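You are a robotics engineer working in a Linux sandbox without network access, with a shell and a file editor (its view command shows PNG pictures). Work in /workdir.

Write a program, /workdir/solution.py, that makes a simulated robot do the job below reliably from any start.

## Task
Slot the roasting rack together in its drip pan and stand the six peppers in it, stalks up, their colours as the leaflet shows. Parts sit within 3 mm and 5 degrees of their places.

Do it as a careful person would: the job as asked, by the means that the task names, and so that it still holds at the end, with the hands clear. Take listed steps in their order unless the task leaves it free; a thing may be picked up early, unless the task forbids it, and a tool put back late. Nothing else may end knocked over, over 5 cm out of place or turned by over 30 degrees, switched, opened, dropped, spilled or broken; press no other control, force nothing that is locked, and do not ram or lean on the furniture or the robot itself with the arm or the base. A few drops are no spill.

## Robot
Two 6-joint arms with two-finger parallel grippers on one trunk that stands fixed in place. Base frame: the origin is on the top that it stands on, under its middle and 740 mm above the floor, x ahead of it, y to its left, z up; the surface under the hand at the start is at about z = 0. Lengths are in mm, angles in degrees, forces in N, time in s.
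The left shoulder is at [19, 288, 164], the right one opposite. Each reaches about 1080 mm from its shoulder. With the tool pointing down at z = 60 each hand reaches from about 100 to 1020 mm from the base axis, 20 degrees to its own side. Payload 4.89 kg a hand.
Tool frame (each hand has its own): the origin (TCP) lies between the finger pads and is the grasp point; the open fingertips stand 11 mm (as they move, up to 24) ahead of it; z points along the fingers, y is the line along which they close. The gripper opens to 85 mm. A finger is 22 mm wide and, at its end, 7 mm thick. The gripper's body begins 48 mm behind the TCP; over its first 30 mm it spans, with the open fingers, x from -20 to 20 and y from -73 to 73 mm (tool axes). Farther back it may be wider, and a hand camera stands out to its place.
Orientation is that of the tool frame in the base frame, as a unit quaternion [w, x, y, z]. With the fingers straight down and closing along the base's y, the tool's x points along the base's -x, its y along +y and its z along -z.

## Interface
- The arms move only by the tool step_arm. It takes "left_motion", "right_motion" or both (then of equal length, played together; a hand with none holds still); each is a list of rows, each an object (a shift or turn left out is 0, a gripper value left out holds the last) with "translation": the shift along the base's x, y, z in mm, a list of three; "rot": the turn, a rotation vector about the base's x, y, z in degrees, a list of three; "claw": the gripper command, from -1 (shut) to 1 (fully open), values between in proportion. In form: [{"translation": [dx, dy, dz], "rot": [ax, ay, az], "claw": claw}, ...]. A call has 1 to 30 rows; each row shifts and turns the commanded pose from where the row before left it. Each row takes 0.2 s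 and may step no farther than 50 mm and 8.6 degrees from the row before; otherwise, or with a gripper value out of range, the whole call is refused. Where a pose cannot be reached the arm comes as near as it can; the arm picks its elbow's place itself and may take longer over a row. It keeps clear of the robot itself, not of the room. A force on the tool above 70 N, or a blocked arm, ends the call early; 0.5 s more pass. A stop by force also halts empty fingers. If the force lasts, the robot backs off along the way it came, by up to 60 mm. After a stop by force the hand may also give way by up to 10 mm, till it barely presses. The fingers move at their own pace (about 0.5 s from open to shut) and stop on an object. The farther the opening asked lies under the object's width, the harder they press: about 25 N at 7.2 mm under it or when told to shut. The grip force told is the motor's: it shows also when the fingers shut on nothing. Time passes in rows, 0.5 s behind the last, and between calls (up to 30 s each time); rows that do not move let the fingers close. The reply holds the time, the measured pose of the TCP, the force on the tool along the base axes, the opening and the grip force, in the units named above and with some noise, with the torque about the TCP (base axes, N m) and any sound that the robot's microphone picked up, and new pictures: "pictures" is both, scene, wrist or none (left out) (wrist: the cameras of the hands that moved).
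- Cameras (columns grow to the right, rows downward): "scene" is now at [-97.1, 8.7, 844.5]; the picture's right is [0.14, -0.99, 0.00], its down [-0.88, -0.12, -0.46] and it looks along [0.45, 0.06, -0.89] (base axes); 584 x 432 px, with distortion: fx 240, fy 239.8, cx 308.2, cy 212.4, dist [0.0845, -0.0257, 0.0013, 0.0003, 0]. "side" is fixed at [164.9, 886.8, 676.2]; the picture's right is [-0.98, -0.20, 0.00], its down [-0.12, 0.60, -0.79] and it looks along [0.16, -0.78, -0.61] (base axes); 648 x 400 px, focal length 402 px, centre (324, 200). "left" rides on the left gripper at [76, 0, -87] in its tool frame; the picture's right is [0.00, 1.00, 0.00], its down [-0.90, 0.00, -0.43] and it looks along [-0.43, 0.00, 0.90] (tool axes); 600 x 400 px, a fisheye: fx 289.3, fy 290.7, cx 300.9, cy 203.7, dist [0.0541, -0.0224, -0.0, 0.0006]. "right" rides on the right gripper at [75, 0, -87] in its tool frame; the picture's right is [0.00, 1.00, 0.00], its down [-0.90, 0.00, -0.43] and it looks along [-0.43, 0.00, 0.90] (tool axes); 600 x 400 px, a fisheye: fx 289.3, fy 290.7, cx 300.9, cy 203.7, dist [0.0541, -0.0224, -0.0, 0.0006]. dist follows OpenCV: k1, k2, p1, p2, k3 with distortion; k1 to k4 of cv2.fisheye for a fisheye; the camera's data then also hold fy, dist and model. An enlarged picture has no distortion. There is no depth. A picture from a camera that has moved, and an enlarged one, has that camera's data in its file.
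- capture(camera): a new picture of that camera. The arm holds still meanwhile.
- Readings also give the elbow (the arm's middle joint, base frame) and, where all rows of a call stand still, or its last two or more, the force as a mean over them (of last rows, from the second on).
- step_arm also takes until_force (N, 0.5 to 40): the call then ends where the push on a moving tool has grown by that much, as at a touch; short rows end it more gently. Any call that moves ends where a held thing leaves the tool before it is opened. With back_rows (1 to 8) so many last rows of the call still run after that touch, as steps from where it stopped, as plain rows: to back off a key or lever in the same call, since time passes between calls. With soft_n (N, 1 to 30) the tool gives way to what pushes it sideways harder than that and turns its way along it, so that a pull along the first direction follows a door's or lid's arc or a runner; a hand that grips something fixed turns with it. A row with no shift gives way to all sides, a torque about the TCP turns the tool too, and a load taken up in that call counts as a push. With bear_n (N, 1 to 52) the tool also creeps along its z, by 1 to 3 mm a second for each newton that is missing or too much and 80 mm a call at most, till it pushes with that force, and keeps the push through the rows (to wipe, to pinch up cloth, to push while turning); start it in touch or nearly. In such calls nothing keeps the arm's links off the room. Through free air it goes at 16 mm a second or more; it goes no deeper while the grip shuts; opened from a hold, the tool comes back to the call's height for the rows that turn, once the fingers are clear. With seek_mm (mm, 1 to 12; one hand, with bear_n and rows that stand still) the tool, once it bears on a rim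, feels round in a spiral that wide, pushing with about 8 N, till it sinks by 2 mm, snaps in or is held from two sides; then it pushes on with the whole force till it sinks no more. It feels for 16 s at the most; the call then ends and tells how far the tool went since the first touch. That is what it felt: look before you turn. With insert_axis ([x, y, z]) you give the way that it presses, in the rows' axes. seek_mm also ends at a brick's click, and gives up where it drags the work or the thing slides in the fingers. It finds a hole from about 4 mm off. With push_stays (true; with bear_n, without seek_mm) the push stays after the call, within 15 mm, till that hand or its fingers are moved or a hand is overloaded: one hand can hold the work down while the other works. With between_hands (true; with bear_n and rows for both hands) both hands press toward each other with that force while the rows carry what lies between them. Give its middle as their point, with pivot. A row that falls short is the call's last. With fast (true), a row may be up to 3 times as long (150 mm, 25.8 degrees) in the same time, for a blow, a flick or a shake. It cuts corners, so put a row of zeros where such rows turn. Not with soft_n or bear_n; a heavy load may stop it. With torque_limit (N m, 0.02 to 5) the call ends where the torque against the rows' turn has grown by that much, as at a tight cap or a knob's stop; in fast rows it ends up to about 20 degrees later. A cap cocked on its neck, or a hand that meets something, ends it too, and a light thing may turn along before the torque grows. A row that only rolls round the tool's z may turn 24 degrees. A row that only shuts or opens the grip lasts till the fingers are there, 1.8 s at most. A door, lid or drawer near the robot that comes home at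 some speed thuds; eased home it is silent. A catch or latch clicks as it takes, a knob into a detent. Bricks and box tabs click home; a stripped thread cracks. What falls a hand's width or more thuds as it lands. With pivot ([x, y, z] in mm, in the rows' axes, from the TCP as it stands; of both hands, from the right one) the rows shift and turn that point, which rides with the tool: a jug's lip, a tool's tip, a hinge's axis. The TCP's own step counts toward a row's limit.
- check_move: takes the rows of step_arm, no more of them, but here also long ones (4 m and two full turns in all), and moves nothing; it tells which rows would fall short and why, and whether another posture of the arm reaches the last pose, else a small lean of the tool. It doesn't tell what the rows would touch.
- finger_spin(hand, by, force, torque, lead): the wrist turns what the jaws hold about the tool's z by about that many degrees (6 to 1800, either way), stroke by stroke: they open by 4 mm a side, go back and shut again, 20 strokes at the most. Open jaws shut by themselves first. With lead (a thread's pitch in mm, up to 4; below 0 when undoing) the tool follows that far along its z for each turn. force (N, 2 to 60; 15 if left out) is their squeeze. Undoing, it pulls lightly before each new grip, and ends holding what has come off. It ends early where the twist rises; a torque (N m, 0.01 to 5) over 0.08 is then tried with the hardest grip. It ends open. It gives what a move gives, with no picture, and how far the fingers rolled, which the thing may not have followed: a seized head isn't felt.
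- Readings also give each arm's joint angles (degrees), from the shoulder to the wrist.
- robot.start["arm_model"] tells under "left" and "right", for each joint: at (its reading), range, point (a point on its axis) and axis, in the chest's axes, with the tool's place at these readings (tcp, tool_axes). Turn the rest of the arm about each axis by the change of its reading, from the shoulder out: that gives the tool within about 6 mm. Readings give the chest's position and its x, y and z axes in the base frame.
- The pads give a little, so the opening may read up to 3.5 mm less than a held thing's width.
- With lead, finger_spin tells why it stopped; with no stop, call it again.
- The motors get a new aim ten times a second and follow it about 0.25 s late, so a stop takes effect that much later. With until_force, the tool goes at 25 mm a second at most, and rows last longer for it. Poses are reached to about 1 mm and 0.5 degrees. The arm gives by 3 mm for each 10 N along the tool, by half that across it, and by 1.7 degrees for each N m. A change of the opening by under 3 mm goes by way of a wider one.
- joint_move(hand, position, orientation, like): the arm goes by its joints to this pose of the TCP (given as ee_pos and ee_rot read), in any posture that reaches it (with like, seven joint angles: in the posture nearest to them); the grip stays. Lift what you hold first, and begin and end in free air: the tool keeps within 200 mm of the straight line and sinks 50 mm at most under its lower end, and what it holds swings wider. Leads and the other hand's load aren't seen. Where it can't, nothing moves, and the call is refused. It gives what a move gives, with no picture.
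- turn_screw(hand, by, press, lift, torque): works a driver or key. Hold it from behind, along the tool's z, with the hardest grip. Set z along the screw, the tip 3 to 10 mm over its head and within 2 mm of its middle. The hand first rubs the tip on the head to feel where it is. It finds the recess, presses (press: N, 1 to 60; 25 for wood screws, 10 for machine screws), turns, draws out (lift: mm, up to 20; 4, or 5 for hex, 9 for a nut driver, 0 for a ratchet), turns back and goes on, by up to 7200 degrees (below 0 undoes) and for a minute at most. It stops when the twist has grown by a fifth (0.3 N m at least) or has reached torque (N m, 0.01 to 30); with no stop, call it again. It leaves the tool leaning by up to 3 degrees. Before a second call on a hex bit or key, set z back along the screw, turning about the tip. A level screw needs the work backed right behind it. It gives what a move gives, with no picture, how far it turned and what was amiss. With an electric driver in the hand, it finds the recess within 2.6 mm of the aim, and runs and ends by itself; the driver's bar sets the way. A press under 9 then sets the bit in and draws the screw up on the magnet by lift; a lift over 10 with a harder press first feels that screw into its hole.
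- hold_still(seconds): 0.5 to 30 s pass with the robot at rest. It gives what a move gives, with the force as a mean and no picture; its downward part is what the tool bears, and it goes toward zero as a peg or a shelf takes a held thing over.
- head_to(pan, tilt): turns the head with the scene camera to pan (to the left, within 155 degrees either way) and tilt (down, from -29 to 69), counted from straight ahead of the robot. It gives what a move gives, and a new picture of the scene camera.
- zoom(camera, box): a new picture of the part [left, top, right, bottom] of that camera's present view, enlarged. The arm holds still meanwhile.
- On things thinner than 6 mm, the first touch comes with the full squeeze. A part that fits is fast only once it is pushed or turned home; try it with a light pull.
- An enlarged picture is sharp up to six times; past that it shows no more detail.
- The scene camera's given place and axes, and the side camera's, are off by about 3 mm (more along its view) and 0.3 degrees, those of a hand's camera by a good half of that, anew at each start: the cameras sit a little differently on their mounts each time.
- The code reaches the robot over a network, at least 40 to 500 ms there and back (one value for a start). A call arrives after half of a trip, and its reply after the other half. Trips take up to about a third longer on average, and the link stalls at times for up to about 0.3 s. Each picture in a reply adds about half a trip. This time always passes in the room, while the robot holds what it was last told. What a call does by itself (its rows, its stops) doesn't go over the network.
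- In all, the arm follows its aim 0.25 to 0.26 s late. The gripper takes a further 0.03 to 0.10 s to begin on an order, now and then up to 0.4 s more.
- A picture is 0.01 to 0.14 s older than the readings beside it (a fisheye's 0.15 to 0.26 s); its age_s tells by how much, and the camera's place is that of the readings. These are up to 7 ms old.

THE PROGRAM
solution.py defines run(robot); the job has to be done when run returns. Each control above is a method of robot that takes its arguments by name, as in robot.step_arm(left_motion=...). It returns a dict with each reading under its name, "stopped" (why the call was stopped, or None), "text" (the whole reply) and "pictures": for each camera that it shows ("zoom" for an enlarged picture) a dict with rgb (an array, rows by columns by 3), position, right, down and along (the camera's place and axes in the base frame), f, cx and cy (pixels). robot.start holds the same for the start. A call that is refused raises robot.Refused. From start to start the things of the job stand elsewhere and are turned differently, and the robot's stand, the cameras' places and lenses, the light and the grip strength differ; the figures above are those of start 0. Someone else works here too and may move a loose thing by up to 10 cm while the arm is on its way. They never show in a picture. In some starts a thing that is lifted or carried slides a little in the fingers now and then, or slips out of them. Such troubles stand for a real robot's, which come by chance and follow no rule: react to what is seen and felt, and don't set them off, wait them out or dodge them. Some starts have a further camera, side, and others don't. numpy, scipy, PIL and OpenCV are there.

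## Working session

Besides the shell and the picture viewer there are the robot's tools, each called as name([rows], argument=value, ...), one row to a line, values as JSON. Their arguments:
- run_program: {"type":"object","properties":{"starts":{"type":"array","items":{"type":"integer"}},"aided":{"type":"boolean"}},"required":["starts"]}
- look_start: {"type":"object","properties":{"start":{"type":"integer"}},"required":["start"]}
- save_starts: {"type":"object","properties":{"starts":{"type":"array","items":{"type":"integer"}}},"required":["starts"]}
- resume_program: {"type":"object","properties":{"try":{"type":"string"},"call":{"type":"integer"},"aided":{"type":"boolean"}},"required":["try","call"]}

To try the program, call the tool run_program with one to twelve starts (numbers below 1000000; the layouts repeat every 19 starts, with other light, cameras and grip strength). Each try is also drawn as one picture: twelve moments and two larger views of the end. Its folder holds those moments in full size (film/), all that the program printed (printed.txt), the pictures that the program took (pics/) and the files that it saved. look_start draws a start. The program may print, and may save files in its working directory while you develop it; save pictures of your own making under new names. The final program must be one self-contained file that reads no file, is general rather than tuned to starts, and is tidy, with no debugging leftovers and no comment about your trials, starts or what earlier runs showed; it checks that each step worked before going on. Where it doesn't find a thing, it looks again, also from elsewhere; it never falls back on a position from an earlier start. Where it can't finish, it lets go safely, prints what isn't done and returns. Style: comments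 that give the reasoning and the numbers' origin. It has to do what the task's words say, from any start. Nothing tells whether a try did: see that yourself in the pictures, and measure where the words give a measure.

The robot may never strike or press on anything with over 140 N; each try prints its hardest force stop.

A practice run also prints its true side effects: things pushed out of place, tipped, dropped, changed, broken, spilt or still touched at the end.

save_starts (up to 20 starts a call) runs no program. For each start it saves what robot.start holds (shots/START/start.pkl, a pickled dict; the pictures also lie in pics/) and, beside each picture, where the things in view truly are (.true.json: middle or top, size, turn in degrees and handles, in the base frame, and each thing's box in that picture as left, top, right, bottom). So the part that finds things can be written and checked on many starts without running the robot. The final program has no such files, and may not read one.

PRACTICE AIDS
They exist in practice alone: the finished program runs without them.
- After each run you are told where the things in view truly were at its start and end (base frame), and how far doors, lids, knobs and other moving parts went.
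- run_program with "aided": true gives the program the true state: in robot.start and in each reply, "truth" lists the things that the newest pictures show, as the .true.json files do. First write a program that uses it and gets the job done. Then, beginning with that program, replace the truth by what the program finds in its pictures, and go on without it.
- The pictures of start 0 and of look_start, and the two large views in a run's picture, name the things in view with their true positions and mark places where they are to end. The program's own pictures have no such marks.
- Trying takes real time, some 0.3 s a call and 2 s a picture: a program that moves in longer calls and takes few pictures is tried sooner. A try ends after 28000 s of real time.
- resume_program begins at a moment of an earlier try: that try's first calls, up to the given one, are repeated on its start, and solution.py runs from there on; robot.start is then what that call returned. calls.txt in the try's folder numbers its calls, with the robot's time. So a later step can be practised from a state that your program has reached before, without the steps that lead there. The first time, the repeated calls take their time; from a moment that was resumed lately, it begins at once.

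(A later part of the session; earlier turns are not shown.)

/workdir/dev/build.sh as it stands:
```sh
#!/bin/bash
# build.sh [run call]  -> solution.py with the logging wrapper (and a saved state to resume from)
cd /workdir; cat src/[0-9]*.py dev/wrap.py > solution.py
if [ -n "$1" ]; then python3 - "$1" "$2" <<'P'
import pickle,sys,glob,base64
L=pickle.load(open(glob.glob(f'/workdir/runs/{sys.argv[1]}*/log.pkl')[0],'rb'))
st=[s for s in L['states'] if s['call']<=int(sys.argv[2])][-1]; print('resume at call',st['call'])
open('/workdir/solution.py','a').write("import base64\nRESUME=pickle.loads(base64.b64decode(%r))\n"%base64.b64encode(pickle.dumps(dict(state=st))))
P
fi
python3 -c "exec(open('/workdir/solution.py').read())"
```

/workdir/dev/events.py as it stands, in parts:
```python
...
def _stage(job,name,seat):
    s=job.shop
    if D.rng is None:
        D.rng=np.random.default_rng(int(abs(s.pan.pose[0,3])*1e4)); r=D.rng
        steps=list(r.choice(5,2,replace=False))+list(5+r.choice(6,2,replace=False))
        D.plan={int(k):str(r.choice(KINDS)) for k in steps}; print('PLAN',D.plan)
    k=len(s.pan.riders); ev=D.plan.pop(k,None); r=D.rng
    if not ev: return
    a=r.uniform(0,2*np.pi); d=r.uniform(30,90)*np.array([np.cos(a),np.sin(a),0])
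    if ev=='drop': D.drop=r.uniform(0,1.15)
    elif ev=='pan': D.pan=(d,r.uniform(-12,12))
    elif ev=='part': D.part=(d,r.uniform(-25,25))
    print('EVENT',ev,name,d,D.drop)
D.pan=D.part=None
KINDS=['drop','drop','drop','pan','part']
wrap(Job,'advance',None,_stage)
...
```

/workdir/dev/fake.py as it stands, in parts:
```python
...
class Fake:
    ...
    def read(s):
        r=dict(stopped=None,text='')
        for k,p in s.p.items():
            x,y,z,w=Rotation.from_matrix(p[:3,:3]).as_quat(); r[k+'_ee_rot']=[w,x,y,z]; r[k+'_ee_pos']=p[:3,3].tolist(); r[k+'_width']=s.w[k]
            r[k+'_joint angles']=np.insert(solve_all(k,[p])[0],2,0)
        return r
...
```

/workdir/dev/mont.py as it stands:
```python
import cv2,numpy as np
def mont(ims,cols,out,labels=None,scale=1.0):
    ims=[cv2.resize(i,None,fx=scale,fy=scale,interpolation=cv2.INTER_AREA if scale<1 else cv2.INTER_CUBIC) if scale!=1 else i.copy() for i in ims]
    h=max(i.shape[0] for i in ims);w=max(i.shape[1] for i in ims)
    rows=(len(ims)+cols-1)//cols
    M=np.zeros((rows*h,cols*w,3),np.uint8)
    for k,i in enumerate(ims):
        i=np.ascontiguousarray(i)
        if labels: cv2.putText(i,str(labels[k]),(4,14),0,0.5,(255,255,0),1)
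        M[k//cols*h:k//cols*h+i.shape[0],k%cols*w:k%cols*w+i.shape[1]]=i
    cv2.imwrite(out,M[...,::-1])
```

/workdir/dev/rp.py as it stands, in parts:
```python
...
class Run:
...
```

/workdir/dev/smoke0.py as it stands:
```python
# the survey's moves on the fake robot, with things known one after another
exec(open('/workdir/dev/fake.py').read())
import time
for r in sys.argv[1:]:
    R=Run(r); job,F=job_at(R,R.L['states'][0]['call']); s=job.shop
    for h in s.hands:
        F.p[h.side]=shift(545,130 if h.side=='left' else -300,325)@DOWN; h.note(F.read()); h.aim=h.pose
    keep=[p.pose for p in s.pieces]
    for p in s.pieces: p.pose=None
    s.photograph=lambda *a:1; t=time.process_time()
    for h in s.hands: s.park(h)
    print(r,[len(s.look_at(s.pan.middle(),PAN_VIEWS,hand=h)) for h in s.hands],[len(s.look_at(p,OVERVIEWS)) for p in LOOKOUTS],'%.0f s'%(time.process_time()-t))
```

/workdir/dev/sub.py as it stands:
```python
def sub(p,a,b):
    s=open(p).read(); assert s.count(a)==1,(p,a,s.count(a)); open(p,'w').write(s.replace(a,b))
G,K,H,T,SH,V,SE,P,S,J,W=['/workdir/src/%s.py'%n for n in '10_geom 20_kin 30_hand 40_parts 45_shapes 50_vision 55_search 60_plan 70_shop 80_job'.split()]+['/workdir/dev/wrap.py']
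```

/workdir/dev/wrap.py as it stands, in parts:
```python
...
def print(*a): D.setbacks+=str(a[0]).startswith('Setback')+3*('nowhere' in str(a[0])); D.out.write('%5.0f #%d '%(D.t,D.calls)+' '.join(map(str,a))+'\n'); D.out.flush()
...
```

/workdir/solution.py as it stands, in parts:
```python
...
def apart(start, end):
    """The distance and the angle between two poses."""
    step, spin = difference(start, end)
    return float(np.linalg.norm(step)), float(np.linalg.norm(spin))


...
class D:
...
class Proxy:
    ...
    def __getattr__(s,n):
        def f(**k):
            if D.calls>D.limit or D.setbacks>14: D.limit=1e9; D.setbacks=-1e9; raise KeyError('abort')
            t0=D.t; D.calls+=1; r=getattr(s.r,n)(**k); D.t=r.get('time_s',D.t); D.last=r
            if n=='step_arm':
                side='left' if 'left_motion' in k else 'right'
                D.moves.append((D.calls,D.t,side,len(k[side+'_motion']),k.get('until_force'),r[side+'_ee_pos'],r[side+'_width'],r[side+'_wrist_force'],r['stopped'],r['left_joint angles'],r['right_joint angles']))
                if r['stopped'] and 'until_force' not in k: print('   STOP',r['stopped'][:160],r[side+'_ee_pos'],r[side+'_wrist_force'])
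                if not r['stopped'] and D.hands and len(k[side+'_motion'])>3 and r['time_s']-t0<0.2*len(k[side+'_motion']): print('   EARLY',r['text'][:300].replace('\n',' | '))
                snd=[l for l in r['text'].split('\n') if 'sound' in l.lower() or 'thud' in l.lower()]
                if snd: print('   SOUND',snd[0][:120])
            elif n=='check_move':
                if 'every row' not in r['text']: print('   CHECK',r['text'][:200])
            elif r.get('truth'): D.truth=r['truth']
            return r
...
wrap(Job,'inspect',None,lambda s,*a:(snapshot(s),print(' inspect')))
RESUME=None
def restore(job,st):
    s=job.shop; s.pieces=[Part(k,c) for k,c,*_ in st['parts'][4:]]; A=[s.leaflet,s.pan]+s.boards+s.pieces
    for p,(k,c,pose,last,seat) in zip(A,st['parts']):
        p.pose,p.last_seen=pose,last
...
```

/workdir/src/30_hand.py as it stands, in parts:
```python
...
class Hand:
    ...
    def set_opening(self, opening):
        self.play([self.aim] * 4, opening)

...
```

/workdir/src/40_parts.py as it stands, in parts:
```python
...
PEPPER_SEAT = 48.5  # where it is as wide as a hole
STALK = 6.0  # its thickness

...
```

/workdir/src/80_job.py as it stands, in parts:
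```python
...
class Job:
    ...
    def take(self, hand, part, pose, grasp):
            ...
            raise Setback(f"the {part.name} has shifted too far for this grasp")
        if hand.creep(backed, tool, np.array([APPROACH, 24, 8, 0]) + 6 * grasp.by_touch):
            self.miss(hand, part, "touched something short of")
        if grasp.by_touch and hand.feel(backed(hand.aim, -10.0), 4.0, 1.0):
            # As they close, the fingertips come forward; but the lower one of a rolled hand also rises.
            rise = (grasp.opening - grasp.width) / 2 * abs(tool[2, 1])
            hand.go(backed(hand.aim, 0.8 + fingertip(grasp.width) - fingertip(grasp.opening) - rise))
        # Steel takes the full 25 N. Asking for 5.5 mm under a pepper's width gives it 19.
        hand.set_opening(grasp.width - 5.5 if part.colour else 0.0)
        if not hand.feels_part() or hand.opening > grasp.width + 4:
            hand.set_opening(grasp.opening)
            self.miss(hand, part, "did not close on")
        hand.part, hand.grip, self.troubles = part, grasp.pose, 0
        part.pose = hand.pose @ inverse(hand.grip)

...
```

View /tmp/o.png

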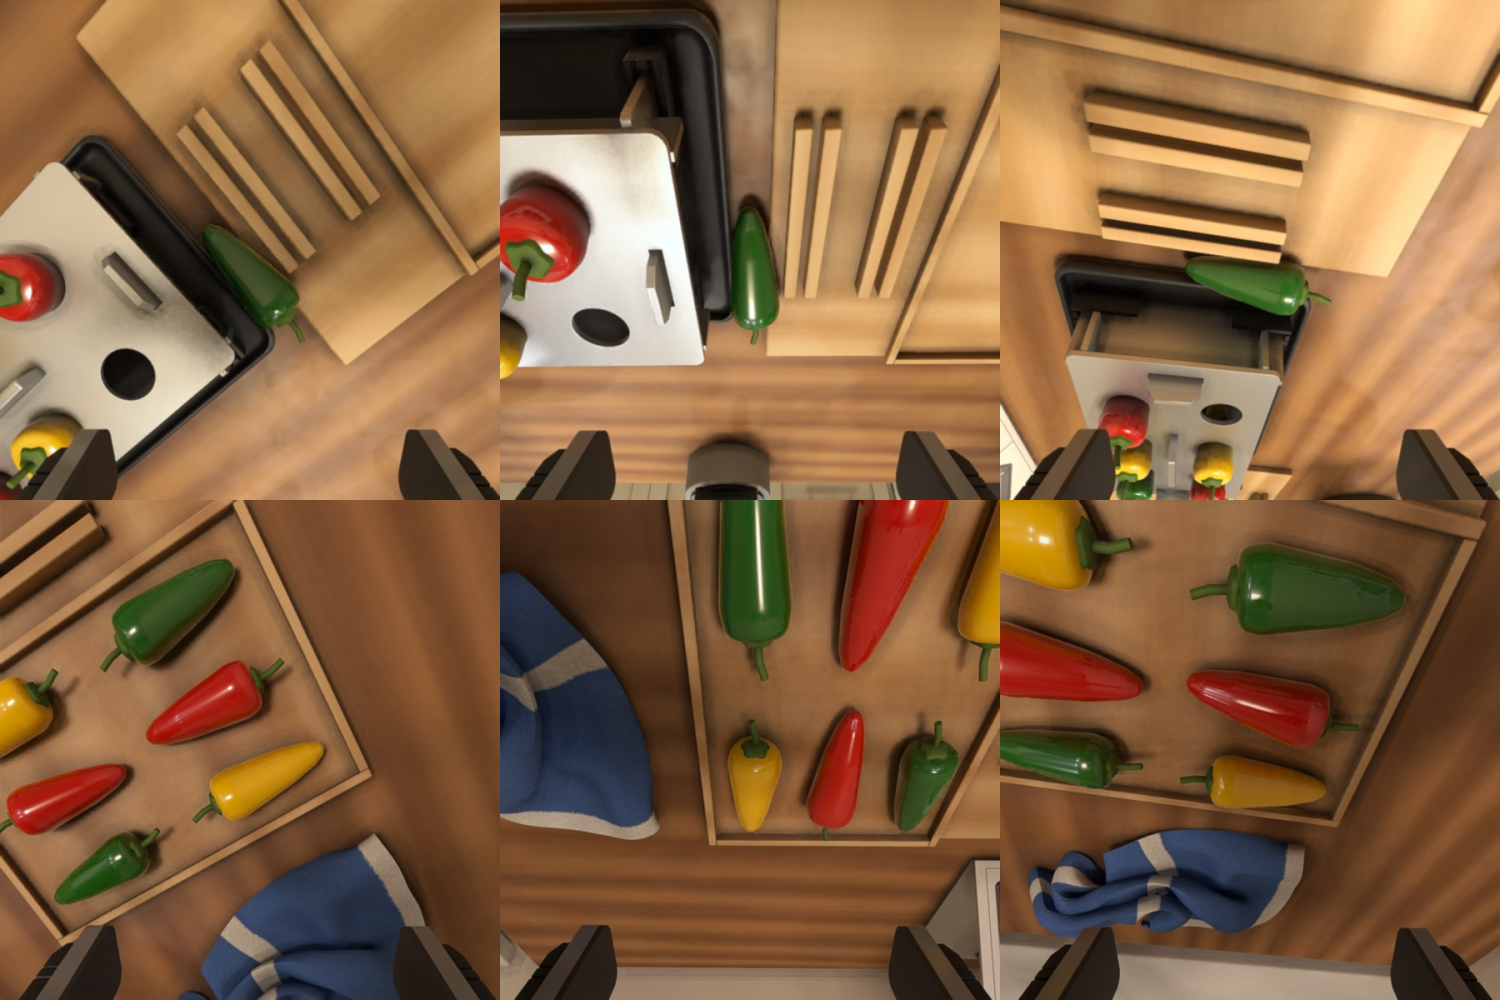

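```bash
cd /workdir; cat > /tmp/e.py <<'E'
exec(open('/workdir/dev/sub.py').read())
sub(T,"STALK = 6.0","STALK = 4.5")
sub(J,"hand.set_opening(grasp.width - 5.5 if part.colour else 0.0)","hand.set_opening(max(grasp.width - 5.5, 0.0) if part.colour else 0.0)")
E
python3 /tmp/e.py; dev/build.sh 027_start133 612; python3 dev/smoke0.py 026_start145 | tail -3; dev/build.sh 027_start133 612; sed -n 605,612p runs/027_start133/calls.txt | cut -c1-120
```

```text
resume at call 607
026_start145 [5, 5] [2, 2, 2, 2, 2] 12 s
resume at call 607
605 1248.1 s step_arm
606 1249.8 s step_arm
607 1251.5 s step_arm
608 1251.8 s check_move
609 1256.6 s step_arm
610 1257.5 s check_move
611 1262.2 s step_arm
612 1263.3 s step_arm
```

resume_program(try="027_start133", call=607, aided=true)

```text
start 133: the program ran to its end; ended at 1781 s after 268 calls; force stops 0; side effects: none; picture: runs/028_start133/film.png
truly, at the start (base frame, mm): drip pan middle [341.0, 107.0, 13.0], turned -89.0 degrees; rack end middle [340.0, -60.0, 51.0], turned 0.0 degrees; rack rail middle [228.0, 405.0, 26.0], turned -94.0 degrees; rack end middle [340.0, -107.0, 51.0], turned 0.0 degrees; rack rail middle [276.0, 401.0, 26.0], turned -94.0 degrees; holed plate middle [378.0, 395.0, 24.0], turned -94.0 degrees; red pepper middle [398.0, -223.0, 24.0], turned -4.0 degrees; yellow pepper middle [282.0, -170.0, 24.0], turned 4.0 degrees; green pepper middle [282.0, -276.0, 24.0], turned 3.0 degrees; green pepper middle [398.0, -170.0, 24.0], turned -175.0 degrees; yellow pepper middle [398.0, -276.0, 24.0], turned 178.0 degrees; red pepper middle [282.0, -223.0, 24.0], turned 174.0 degrees; roasting rack leaflet middle [611.0, 139.0, 133.0], turned -90.0 degrees; blue dish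 cloth middle [331.0, -422.0, 19.0]; pepper board middle [340.0, -175.0, 12.0], turned -90.0 degrees; rack board middle [328.0, 398.0, 11.0], turned -94.0 degrees
truly, at the end (base frame, mm): drip pan middle [341.0, 107.0, 13.0], turned -89.0 degrees; rack end middle [342.0, 12.0, 46.0], turned 1.0 degrees; rack rail middle [395.0, 108.0, 49.0], turned -90.0 degrees; rack end middle [340.0, 202.0, 46.0], turned 1.0 degrees; rack rail middle [276.0, 402.0, 26.0], turned -94.0 degrees; holed plate middle [342.0, 108.0, 79.0], turned -89.0 degrees; red pepper middle [309.0, 163.0, 67.0], turned 81.0 degrees; yellow pepper middle [374.0, 108.0, 67.0], turned -1.0 degrees; green pepper middle [373.0, 164.0, 67.0], turned 97.0 degrees; green pepper middle [310.0, 51.0, 67.0], turned 56.0 degrees; yellow pepper middle [310.0, 107.0, 67.0], turned 0.0 degrees; red pepper middle [374.0, 52.0, 67.0], turned 121.0 degrees
```

```bash
cd /workdir; sed -n 60,112p runs/027_start133/log.txt | cut -c1-190; echo; cut -c1-190 runs/028_start133/log.txt
```

```text
  364 #197      fit126(2) measure rail s0.83 n179 moved[ 0.0  0.1 -0.0] 0.2deg err[-0.4  0.6 -0.7] yaw-0.3 lean0.4/0
  364 #197    lower True height -0.7 w=3.9
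  373 #203      fit129 sits rail s0.88 n207 moved[ 0.2 -0.3 -0.6] err[-0.4 -0.7 -0.6] yaw-0.3 lean1.0/0
  373 #203  ==> accept rail True
  373 #203 EVENT drop rail [-17.7  39.6   0.0] 0.10273735489798749
  383 #205  take rail left cost 33 at [229.1 403.9  25.8] tip [ 1.8  0.0 25.5] dir [-7.7 -0.0 -6.4]  cpu 71
  388 #210      fit130 take rail s0.68 n142 moved[-1.2  0.8 -0.0] err[-0.1 -0.3 -0.2] yaw0.3 lean0.6/0
  396 #214      creep False [-0.3 -0.5 -0.5] [-0.3 -0.3 -0.0]
  398 #215    gripped w=3.8
  400 #216  insert left rail
  402 #218 EVENT letting fall at [242.8 390.3  96.9] lean 1
  406 #220 Setback: the rail has slipped out of the left hand.
  410 #222   locate rail
  490 #249      fit170 locate rail s0.83 n356 moved[-0.0 -0.1 -0.2] err[ 0.5 -0.6 -1.3] yaw-0.1 lean0.2/0
  490 #249   board rack board err[ 1.1 -0.5  0.5] yaw0.1 lean0.0/0
  490 #249   board pepper board at [ 340.5 -175.3   11.5]
  490 #249   located rail True err[ 0.5 -0.6 -1.3] yaw-0.1 lean0.2/0
  498 #251  take rail right cost 8 at [243.5 391.4  24.7] tip [ 0.0  0.0 17.9] dir [  0.0   0.0 -10.0]  cpu 100
  509 #257      fit178 take rail s0.86 n166 moved[ 0.7 -0.4 -0.0] err[ 1.2 -1.0 -1.4] yaw0.0 lean0.5/0
  517 #261      creep False [0.5 0.2 1.1] [0.2 0.4 0.0]
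  518 #262    gripped w=3.9
  520 #263  insert right rail
  541 #272      fit183(2) measure rail s0.63 n238 moved[ 0.4  0.1 -0.2] 0.4deg err[ 0.4 -0.7 -0.4] yaw0.2 lean0.7/0
  546 #276      fit187(2) measure rail s0.74 n235 moved[ 0.0 -0.0 -0.0] 0.3deg err[ 0.7 -0.7 -0.8] yaw-0.4 lean0.5/0
  553 #281      creep False [-0.0 -1.0  0.7] [ 0.2 -0.1  0.1]
  561 #283      touch f4 short 2.9 [-0.8, 0.4, 0.4]
  562 #286      fit191(2) measure rail s0.83 n172 moved[ 0.0  0.2 -0.3] 0.2deg err[ 0.9 -1.0 -0.9] yaw-0.3 lean0.2/0
  562 #286    lower True height -0.9 w=3.9
  570 #292      fit194 sits rail s0.87 n210 moved[ 0.5  0.2 -0.7] err[ 0.9 -1.0 -0.7] yaw-0.4 lean1.1/0
  570 #292  ==> accept rail True
  570 #292 EVENT part plate [-79.5   9.7   0.0] None
  578 #294  take plate left cost 0 at [298.5 403.5  12.9] tip [0.0 0.0 7.4] dir [  0.0   0.0 -10.0]  cpu 113
  584 #299      fit195 take plate s0.05 n638 moved[-2.3  1.8  0.0] !!err[-81.9  10.3  -0.0] yaw16.1 lean0.8/0
  584 #299 Setback: the plate is not where it was.
  591 #302   locate plate
  644 #327      fit212 locate plate s0.80 n1592 moved[ 0.0  0.3 -0.1] err[-0.2 -0.3 -0.0] yaw0.1 lean0.2/0
  644 #327   board rack board err[1.2 0.4 0.5] yaw0.1 lean0.0/0
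  644 #327   board pepper board at [ 340.5 -175.3   11.5]
  644 #327   located plate True err[-0.2 -0.3 -0.0] yaw0.1 lean0.2/0
  644 #327  take plate left cost 0 at [377.8 394.7  13.0] tip [0.0 0.0 7.4] dir [  0.0   0.0 -10.0]  cpu 129
  650 #332      fit215 take plate s0.75 n787 moved[ 0.3  0.1 -0.0] err[ 0.0 -0.2 -0.1] yaw0.1 lean0.2/0
  659 #336      creep False [-0.5  0.3 -0.0] [-0.1  0.2  0.2]
  660 #337    gripped w=6.0
  662 #338  insert left plate
  682 #347      fit216 follow_pan pan s0.73 n377 moved[1.0 0.2 0.0] err[ 1.4 -0.5 -0.5] yaw-0.3 lean0.0/0
  682 #347      fit218(1) measure plate s0.75 n834 moved[ 0.1 -0.6  0.6] 0.2deg err[-0.2 -0.2  0.4] yaw0.5 lean0.3/0
  687 #351      fit219 follow_pan pan s0.73 n339 moved[1.0 0.1 0.0] err[ 1.4 -0.7 -0.5] yaw-0.3 lean0.0/0
  687 #351      fit221(1) measure plate s0.76 n831 moved[-0.0  0.1 -0.1] 0.0deg err[0.2 0.1 0.2] yaw0.5 lean0.3/0
  695 #356      creep False [ 0.8 -0.4  0.2] [-0.1 -0.2 -0.2]
  700 #357      touch f4 short 6.8 [-0.2, -0.4, -3.2]
  701 #360      fit224(1) measure plate s0.77 n744 moved[ 0.0 -0.2  0.0] 0.1deg err[0.5 0.1 0.6] yaw-0.5 lean0.1/0
  701 #360    lower True height 0.6 w=6.0
  710 #366      fit227 sits plate s0.78 n848 moved[ 0.4 -0.3  0.4] err[ 0.8 -0.1  0.4] yaw-0.3 lean0.1/0

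 1242 #611   locate green pepper
 1255 #616 Setback: the right hand was stopped: it fell short.
 1255 #616   locate green pepper
 1305 #641      fit10 locate green pepper s0.60 n228 moved[1.3 0.3 8.7] err[ 0.6  0.0 -1.5] yaw-82.9 lean85.4/85
 1305 #641   board rack board !!err[ 2.0 -2.3  0.5] yaw-0.0 lean0.0/0
 1305 #641   board pepper board err[ 0.5 -1.7 -0.5] yaw0.1 lean0.0/0
 1305 #641   located green pepper True err[ 0.6  0.0 -1.5] yaw-82.9 lean85.4/85
 1305 #641  take green pepper right cost 4 at [343.6 -98.0  36.5] tip [-4.2  0.0 59.8] dir [-7.1  0.0 -7.1]  cpu 20
 1314 #646      fit13 take green pepper s0.59 n144 moved[-0.0 -1.7 -0.4] !!err[ 0.6 -1.7 -1.8] yaw-83.0 lean85.7/85
 1321 #650      creep False [-0.0 -0.1  0.1] [ 0.3  0.4 -0.1]
 1323 #651    gripped w=32.0
 1325 #652  insert right green pepper
 1345 #661      fit16(1) measure green pepper s0.69 n108 moved[-0.9 -1.6  1.3] 1.2deg err[-0.1 -2.0 -0.7] yaw0.0 lean1.2/1
 1359 #669      creep False [-0.0  0.2  0.3] [-0.0 -0.1 -0.0]
 1359 #669    lower True height 7.3 w=32.0
 1366 #675      fit19 sits green pepper s0.71 n54 moved[-0.1  0.0 -1.4] err[ 0.0 -1.3 -1.4] yaw0.0 lean1.2/0
 1366 #675  ==> accept green pepper True
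 1366 #675  inspect
 1395 #689      fit22 sits plate s0.76 n653 moved[0.1 0.2 0.2] err[ 0.6 -1.7  0.2] yaw-0.3 lean0.1/0
 1395 #689      fit23 sits red pepper s0.12 n95 moved[-0.0  0.1 -0.8] !!err[  65.1 -112.6   -0.8] yaw0.0 lean1.4/6
 1395 #689      fit24 sits yellow pepper s0.59 n112 moved[-0.0 -0.1  0.1] err[ 0.4 -1.7  0.1] yaw0.0 lean2.0/1
 1395 #689      fit25 sits green pepper s0.66 n116 moved[-0.1 -0.1  0.4] err[ 0.8 -1.7  0.4] yaw0.0 lean1.0/2
 1395 #689      fit26 sits red pepper s0.71 n97 moved[-0.0 -0.0 -0.1] err[-0.2 -1.3 -0.1] yaw0.0 lean4.8/6
 1395 #689      fit27 sits yellow pepper s0.63 n105 moved[-0.1  0.1 -0.2] err[ 0.4 -1.3 -0.2] yaw0.0 lean0.2/1
 1395 #689      fit28 sits green pepper s0.68 n94 moved[ 0.0  0.1 -0.5] err[ 0.1 -1.3 -0.5] yaw0.0 lean1.1/0
 1395 #689   locate red pepper
 1429 #703      fit30 locate red pepper s0.78 n76 moved[0.9 0.2 0.7] err[ 0.8 -1.2  0.7] yaw0.0 lean5.4/6
 1460 #717      fit40 locate red pepper s0.68 n111 moved[-1.3 -0.3 -0.6] err[-0.6 -1.5  0.1] yaw0.0 lean6.6/6
 1460 #717   board rack board err[ 0.9 -1.2  0.5] yaw0.2 lean0.0/0
 1460 #717   board pepper board err[ 0.4 -1.5 -0.5] yaw0.1 lean0.0/0
 1460 #717   located red pepper True err[-0.6 -1.5  0.1] yaw0.0 lean6.6/6
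 1460 #717   locate red pepper
 1483 #729      fit44 locate red pepper s0.87 n29 moved[-0.0  0.8 -0.6] err[-0.1 -0.5 -0.6] yaw0.0 lean3.7/6
 1483 #729      fit45 locate red pepper s0.87 n29 moved[-0.0  0.8 -0.6] err[-0.1 -0.5 -0.6] yaw0.0 lean3.7/6
 1550 #761      fit69 locate red pepper s0.86 n12 moved[ 0.4 -0.5 -0.4] err[ 0.3 -1.8 -0.4] yaw0.0 lean1.8/6
 1550 #761      fit70 locate red pepper s0.86 n12 moved[ 0.4 -0.5 -0.4] err[ 0.3 -1.8 -0.4] yaw0.0 lean1.8/6
 1550 #761      fit71 locate red pepper s0.38 n52 moved[-1.2 -6.5 -7.0] !!err[  63.9 -119.2   -7.0] yaw0.0 lean6.4/6
 1582 #774      fit77 locate red pepper s0.61 n215 moved[0.5 0.0 1.1] err[ 1.2 -1.0 -0.2] yaw-4.1 lean83.1/84
 1582 #774   board rack board at [329.6 397.1  11.5]
 1582 #774   board pepper board err[ 0.6 -0.8 -0.5] yaw-0.0 lean0.0/0
 1582 #774   located red pepper True err[ 1.2 -1.0 -0.2] yaw-4.1 lean83.1/84
 1607 #788      fit80 follow_pan pan s0.61 n1831 moved[0.2 1.3 0.0] err[ 0.7  0.3 -0.5] yaw-0.2 lean0.0/0
 1607 #788      fit82 sits red pepper s0.73 n93 moved[-0.0 -0.1 -0.5] err[-0.1 -0.1 -0.5] yaw0.0 lean5.3/6
 1607 #788  ==> accept red pepper False
 1616 #790  take red pepper right cost 0 at [308.4 161.5  67.1] tip [-4.2  0.0 59.8] dir [-7.1  0.0 -7.1]  cpu 94
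 1626 #795      fit83 take red pepper s0.74 n88 moved[ 0.2 -0.2  0.5] err[-0.3 -1.7  0.6] yaw0.0 lean4.5/6
 1633 #799      creep False [-0.1  0.4 -0.6] [-0.1  0.1  0.1]
 1635 #800    gripped w=30.7
 1637 #801  insert right red pepper
 1649 #809      fit84 follow_pan pan s0.63 n1148 moved[ 0.7 -1.0  0.0] err[ 1.4 -0.7 -0.5] yaw-0.5 lean0.0/0
 1649 #809      fit86(1) measure red pepper s0.68 n101 moved[1.3 0.3 0.3] 2.0deg err[ 0.2 -1.1  0.3] yaw0.0 lean2.1/3
 1664 #817      creep False [-0.8 -0.0 -0.5] [ 0.1  0.1 -0.0]
 1664 #817    lower True height 6.5 w=30.7
 1670 #823      fit89 sits red pepper s0.75 n73 moved[-0.0  0.1 -0.2] err[ 0.9 -0.9 -0.2] yaw0.0 lean2.0/1
 1670 #823  ==> accept red pepper True
 1681 #825  take red pepper right cost 10 at [ 283.2 -224.0   23.8] tip [-5.8  0.0 62.4] dir [-9.7  0.0 -2.6]  cpu 108
 1690 #830      fit90 take red pepper s0.56 n124 moved[ 0.4 -0.1 -0.5] err[ 1.6 -1.1 -0.7] yaw-4.3 lean83.4/84
 1698 #834      creep False [0.2 0.5 0.2] [-0.1  0.0 -0.2]
 1699 #835    gripped w=31.8
 1701 #836  insert right red pepper
 1720 #844      fit91 follow_pan pan s0.63 n674 moved[-0.8  1.4  0.0] err[ 0.6  0.7 -0.5] yaw-0.5 lean0.0/0
 1720 #844      fit93(1) measure red pepper s0.76 n95 moved[0.2 0.3 1.0] 0.7deg err[-0.3  0.2  0.0] yaw0.0 lean0.8/1
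 1735 #852      creep False [0.5 1.1 0.1] [ 0.2 -0.1  0.2]
 1735 #852    lower True height 7.1 w=31.8
 1742 #858      fit96 sits red pepper s0.76 n55 moved[-0.1  0.0 -0.1] err[-0.0 -0.0 -0.1] yaw0.0 lean1.6/1
 1742 #858  ==> accept red pepper True
 1742 #858  inspect
 1769 #872      fit99 sits plate s0.75 n646 moved[0.2 0.0 0.3] err[-0.2 -0.3  0.3] yaw-0.6 lean0.1/0
 1769 #872      fit100 sits yellow pepper s0.65 n112 moved[-0.0 -0.0  0.2] err[-0.4 -0.1  0.2] yaw0.0 lean1.2/1
 1769 #872      fit101 sits green pepper s0.67 n110 moved[-0.1 -0.0  0.6] err[ 0.1 -0.1  0.6] yaw0.0 lean0.9/2
 1769 #872      fit102 sits yellow pepper s0.68 n100 moved[-0.1  0.0 -0.2] err[-0.4  0.4 -0.2] yaw0.0 lean0.7/1
 1769 #872      fit103 sits green pepper s0.69 n92 moved[ 0.0  0.1 -0.3] err[ 0.1  0.5 -0.3] yaw0.0 lean0.9/0
 1769 #872      fit104 sits red pepper s0.72 n100 moved[-0.1  0.0 -0.2] err[ 0.1  0.4 -0.2] yaw0.0 lean0.6/1
 1769 #872      fit105 sits red pepper s0.72 n98 moved[-0.1  0.1  0.2] err[-0.1 -0.0  0.2] yaw0.0 lean1.6/1
 1780 #874 The rack is built and the peppers stand in it.
 1780 #875 FINAL end[95 -1 46]/0 rail[ 0 54 49]/0 end[-95   1  46]/0 rail[-296  -60   26]/0 hole[-1  1 79]/0 red [-57 -31  67]/1 yell[ 0 33 67]/1 gree[-56  33  67]/2 gree[ 55 -32  67]/0 yell
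 1780 #875 cpu 130
```

View /workdir/runs/028_start133/film.png

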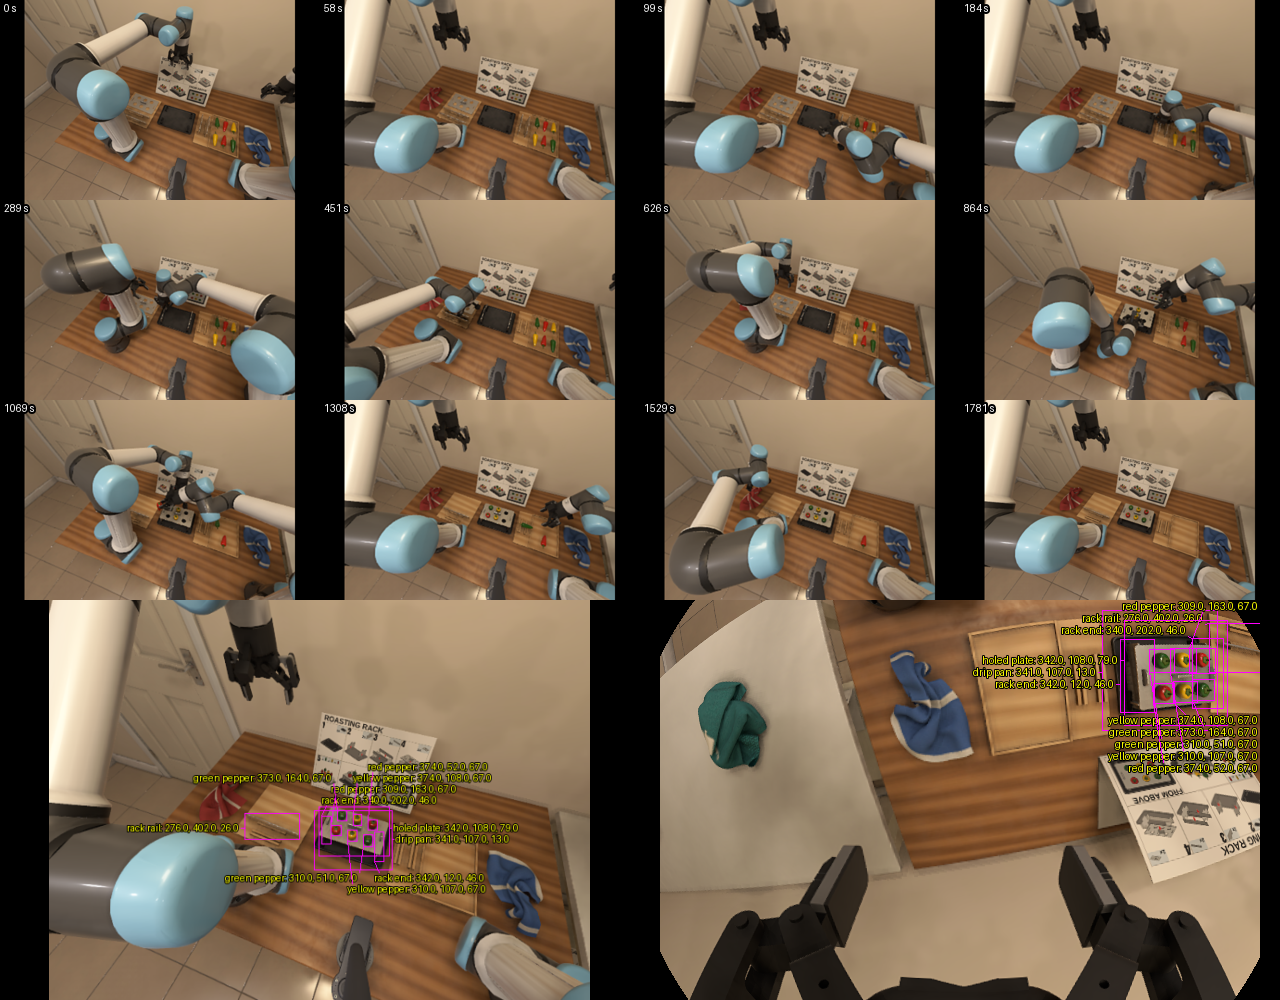

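```bash
cd /workdir; cat > /tmp/a.py <<'E'
exec(open('/workdir/dev/rp.py').read().split("if __name__")[0])
for r in ('027_start133','028_start133'):
    R=Run(r); last={}
    print(r,[[t['centre'] for t in l['truth'] if 'rail' in t['name']] for l in R.L['pics'] if 600<l['call']<640 and sum('rail' in t['name'] for t in l['truth'])==2][:2])
R=Run('028_start133')
for m in R.L['moves']:
    if 608<m[0]<620: print(m)
E
python3 /tmp/a.py; grep -H "fell short" runs/02[0-8]*/log.txt | cut -c1-150; sed -n 1,14p runs/028_start133/calls.txt; sed -n 608,622p runs/028_start133/calls.txt
```

```text
027_start133 [[[395.0, 108.0, 49.0], [288.0, 106.0, 49.0]], [[395.0, 108.0, 49.0], [288.0, 106.0, 49.0]]]
028_start133 [[[394.0, 108.0, 49.0], [276.0, 402.0, 26.0]], [[394.0, 108.0, 49.0], [276.0, 402.0, 26.0]]]
(613, 1247.7, 'left', 20, None, [361.0, 347.7, 512.3], 85.2, [0.1, 0.5, 0.3], None, [-12.1, -22.1, 0.0, 82.0, 59.9, 90.1, 0.5], [-11.8, -18.5, 0.0, 73.2, 54.1, 89.7, 0.6])
(615, 1253.5, 'right', 21, None, [392.1, 50.3, 190.2], 85.1, [0.1, -0.6, 0.1], None, [-12.1, -22.1, 0.0, 82.0, 59.9, 90.1, 0.5], [40.9, 22.8, 0.0, 82.5, 86.5, 89.1, 1.3])
(618, 1257.5, 'right', 6, None, [389.2, 47.6, 153.3], 85.1, [0.0, 0.4, 0.4], None, [-12.1, -22.1, 0.0, 82.0, 59.9, 90.1, 0.5], [41.2, 23.8, 0.0, 87.0, 92.1, 89.8, 1.3])
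(619, 1258.6, 'right', 2, None, [389.2, 47.6, 153.3], 85.1, [-0.6, 0.8, -0.8], None, [-12.1, -22.1, 0.0, 82.0, 59.9, 90.1, 0.5], [41.2, 23.8, 0.0, 86.9, 92.1, 89.8, 1.3])
runs/020_start109/log.txt:  313 #178 Setback: the right hand was stopped: it fell short.
runs/020_start113/log.txt:  372 #170 Setback: the right hand was stopped: it fell short.
runs/024_start118/log.txt:  555 #240 PROBE dir a1.0 f0.0 touch the right hand was stopped: it fell short end at a 207.9 f 3.0 z 111.7 err[-1.3  1.1 -0
runs/027_start134/log.txt: 2793 #1095 Setback: the right hand was stopped: it fell short.
runs/028_start133/log.txt: 1255 #616 Setback: the right hand was stopped: it fell short.
1 0.2 s check_move
2 3.5 s step_arm
3 3.8 s check_move
4 7.1 s step_arm
5 7.2 s capture
6 7.5 s capture
7 7.8 s capture
8 14.4 s zoom
9 15.5 s check_move
10 22.2 s step_arm
11 23.1 s step_arm
12 24.1 s step_arm
13 24.4 s capture
14 25.5 s check_move
608 1241.7 s hold_still
609 1241.9 s capture
610 1242.2 s capture
611 1242.5 s capture
612 1243.0 s check_move
613 1247.7 s step_arm
614 1248.6 s check_move
615 1253.5 s step_arm
616 1254.7 s hold_still
617 1255.6 s check_move
618 1257.5 s step_arm
619 1258.6 s step_arm
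620 1258.8 s capture
621 1260.7 s check_move
622 1267.4 s step_arm
```

```bash
cd /workdir; cat > /tmp/e.py <<'E'
exec(open('/workdir/dev/sub.py').read())
E_='/workdir/dev/events.py'
sub(E_,"list(5+r.choice(6,2,replace=False))","list(5+r.choice(6,3,replace=False))")
sub(E_,"KINDS=['drop','drop','drop','pan','part']","KINDS=['drop']")
sub(E_,"D.drop=r.uniform(0,1.15)","D.drop=r.uniform(0.45,0.9) if k>4 else r.uniform(0.2,0.9)")
sub(W,"            if n=='step_arm':\n","            if n=='step_arm':\n                D.text=r['text']\n")
sub(W,"RESUME=None\n","RESUME=None\nwrap(Hand,'is_off',lambda r,b,h,goal:r and print('   OFF',apart(h.pose,goal),D.text[:400].replace('\\n',' | ')))\n")
E
python3 /tmp/e.py; dev/build.sh; python3 dev/smoke0.py 026_start145 | tail -3; dev/build.sh; cat dev/events.py >> solution.py; python3 -c "exec(open('/workdir/solution.py').read())"; cp -r src /tmp/src_029
```

```text
026_start145 [5, 5] [2, 2, 2, 2, 2] 13 s
```

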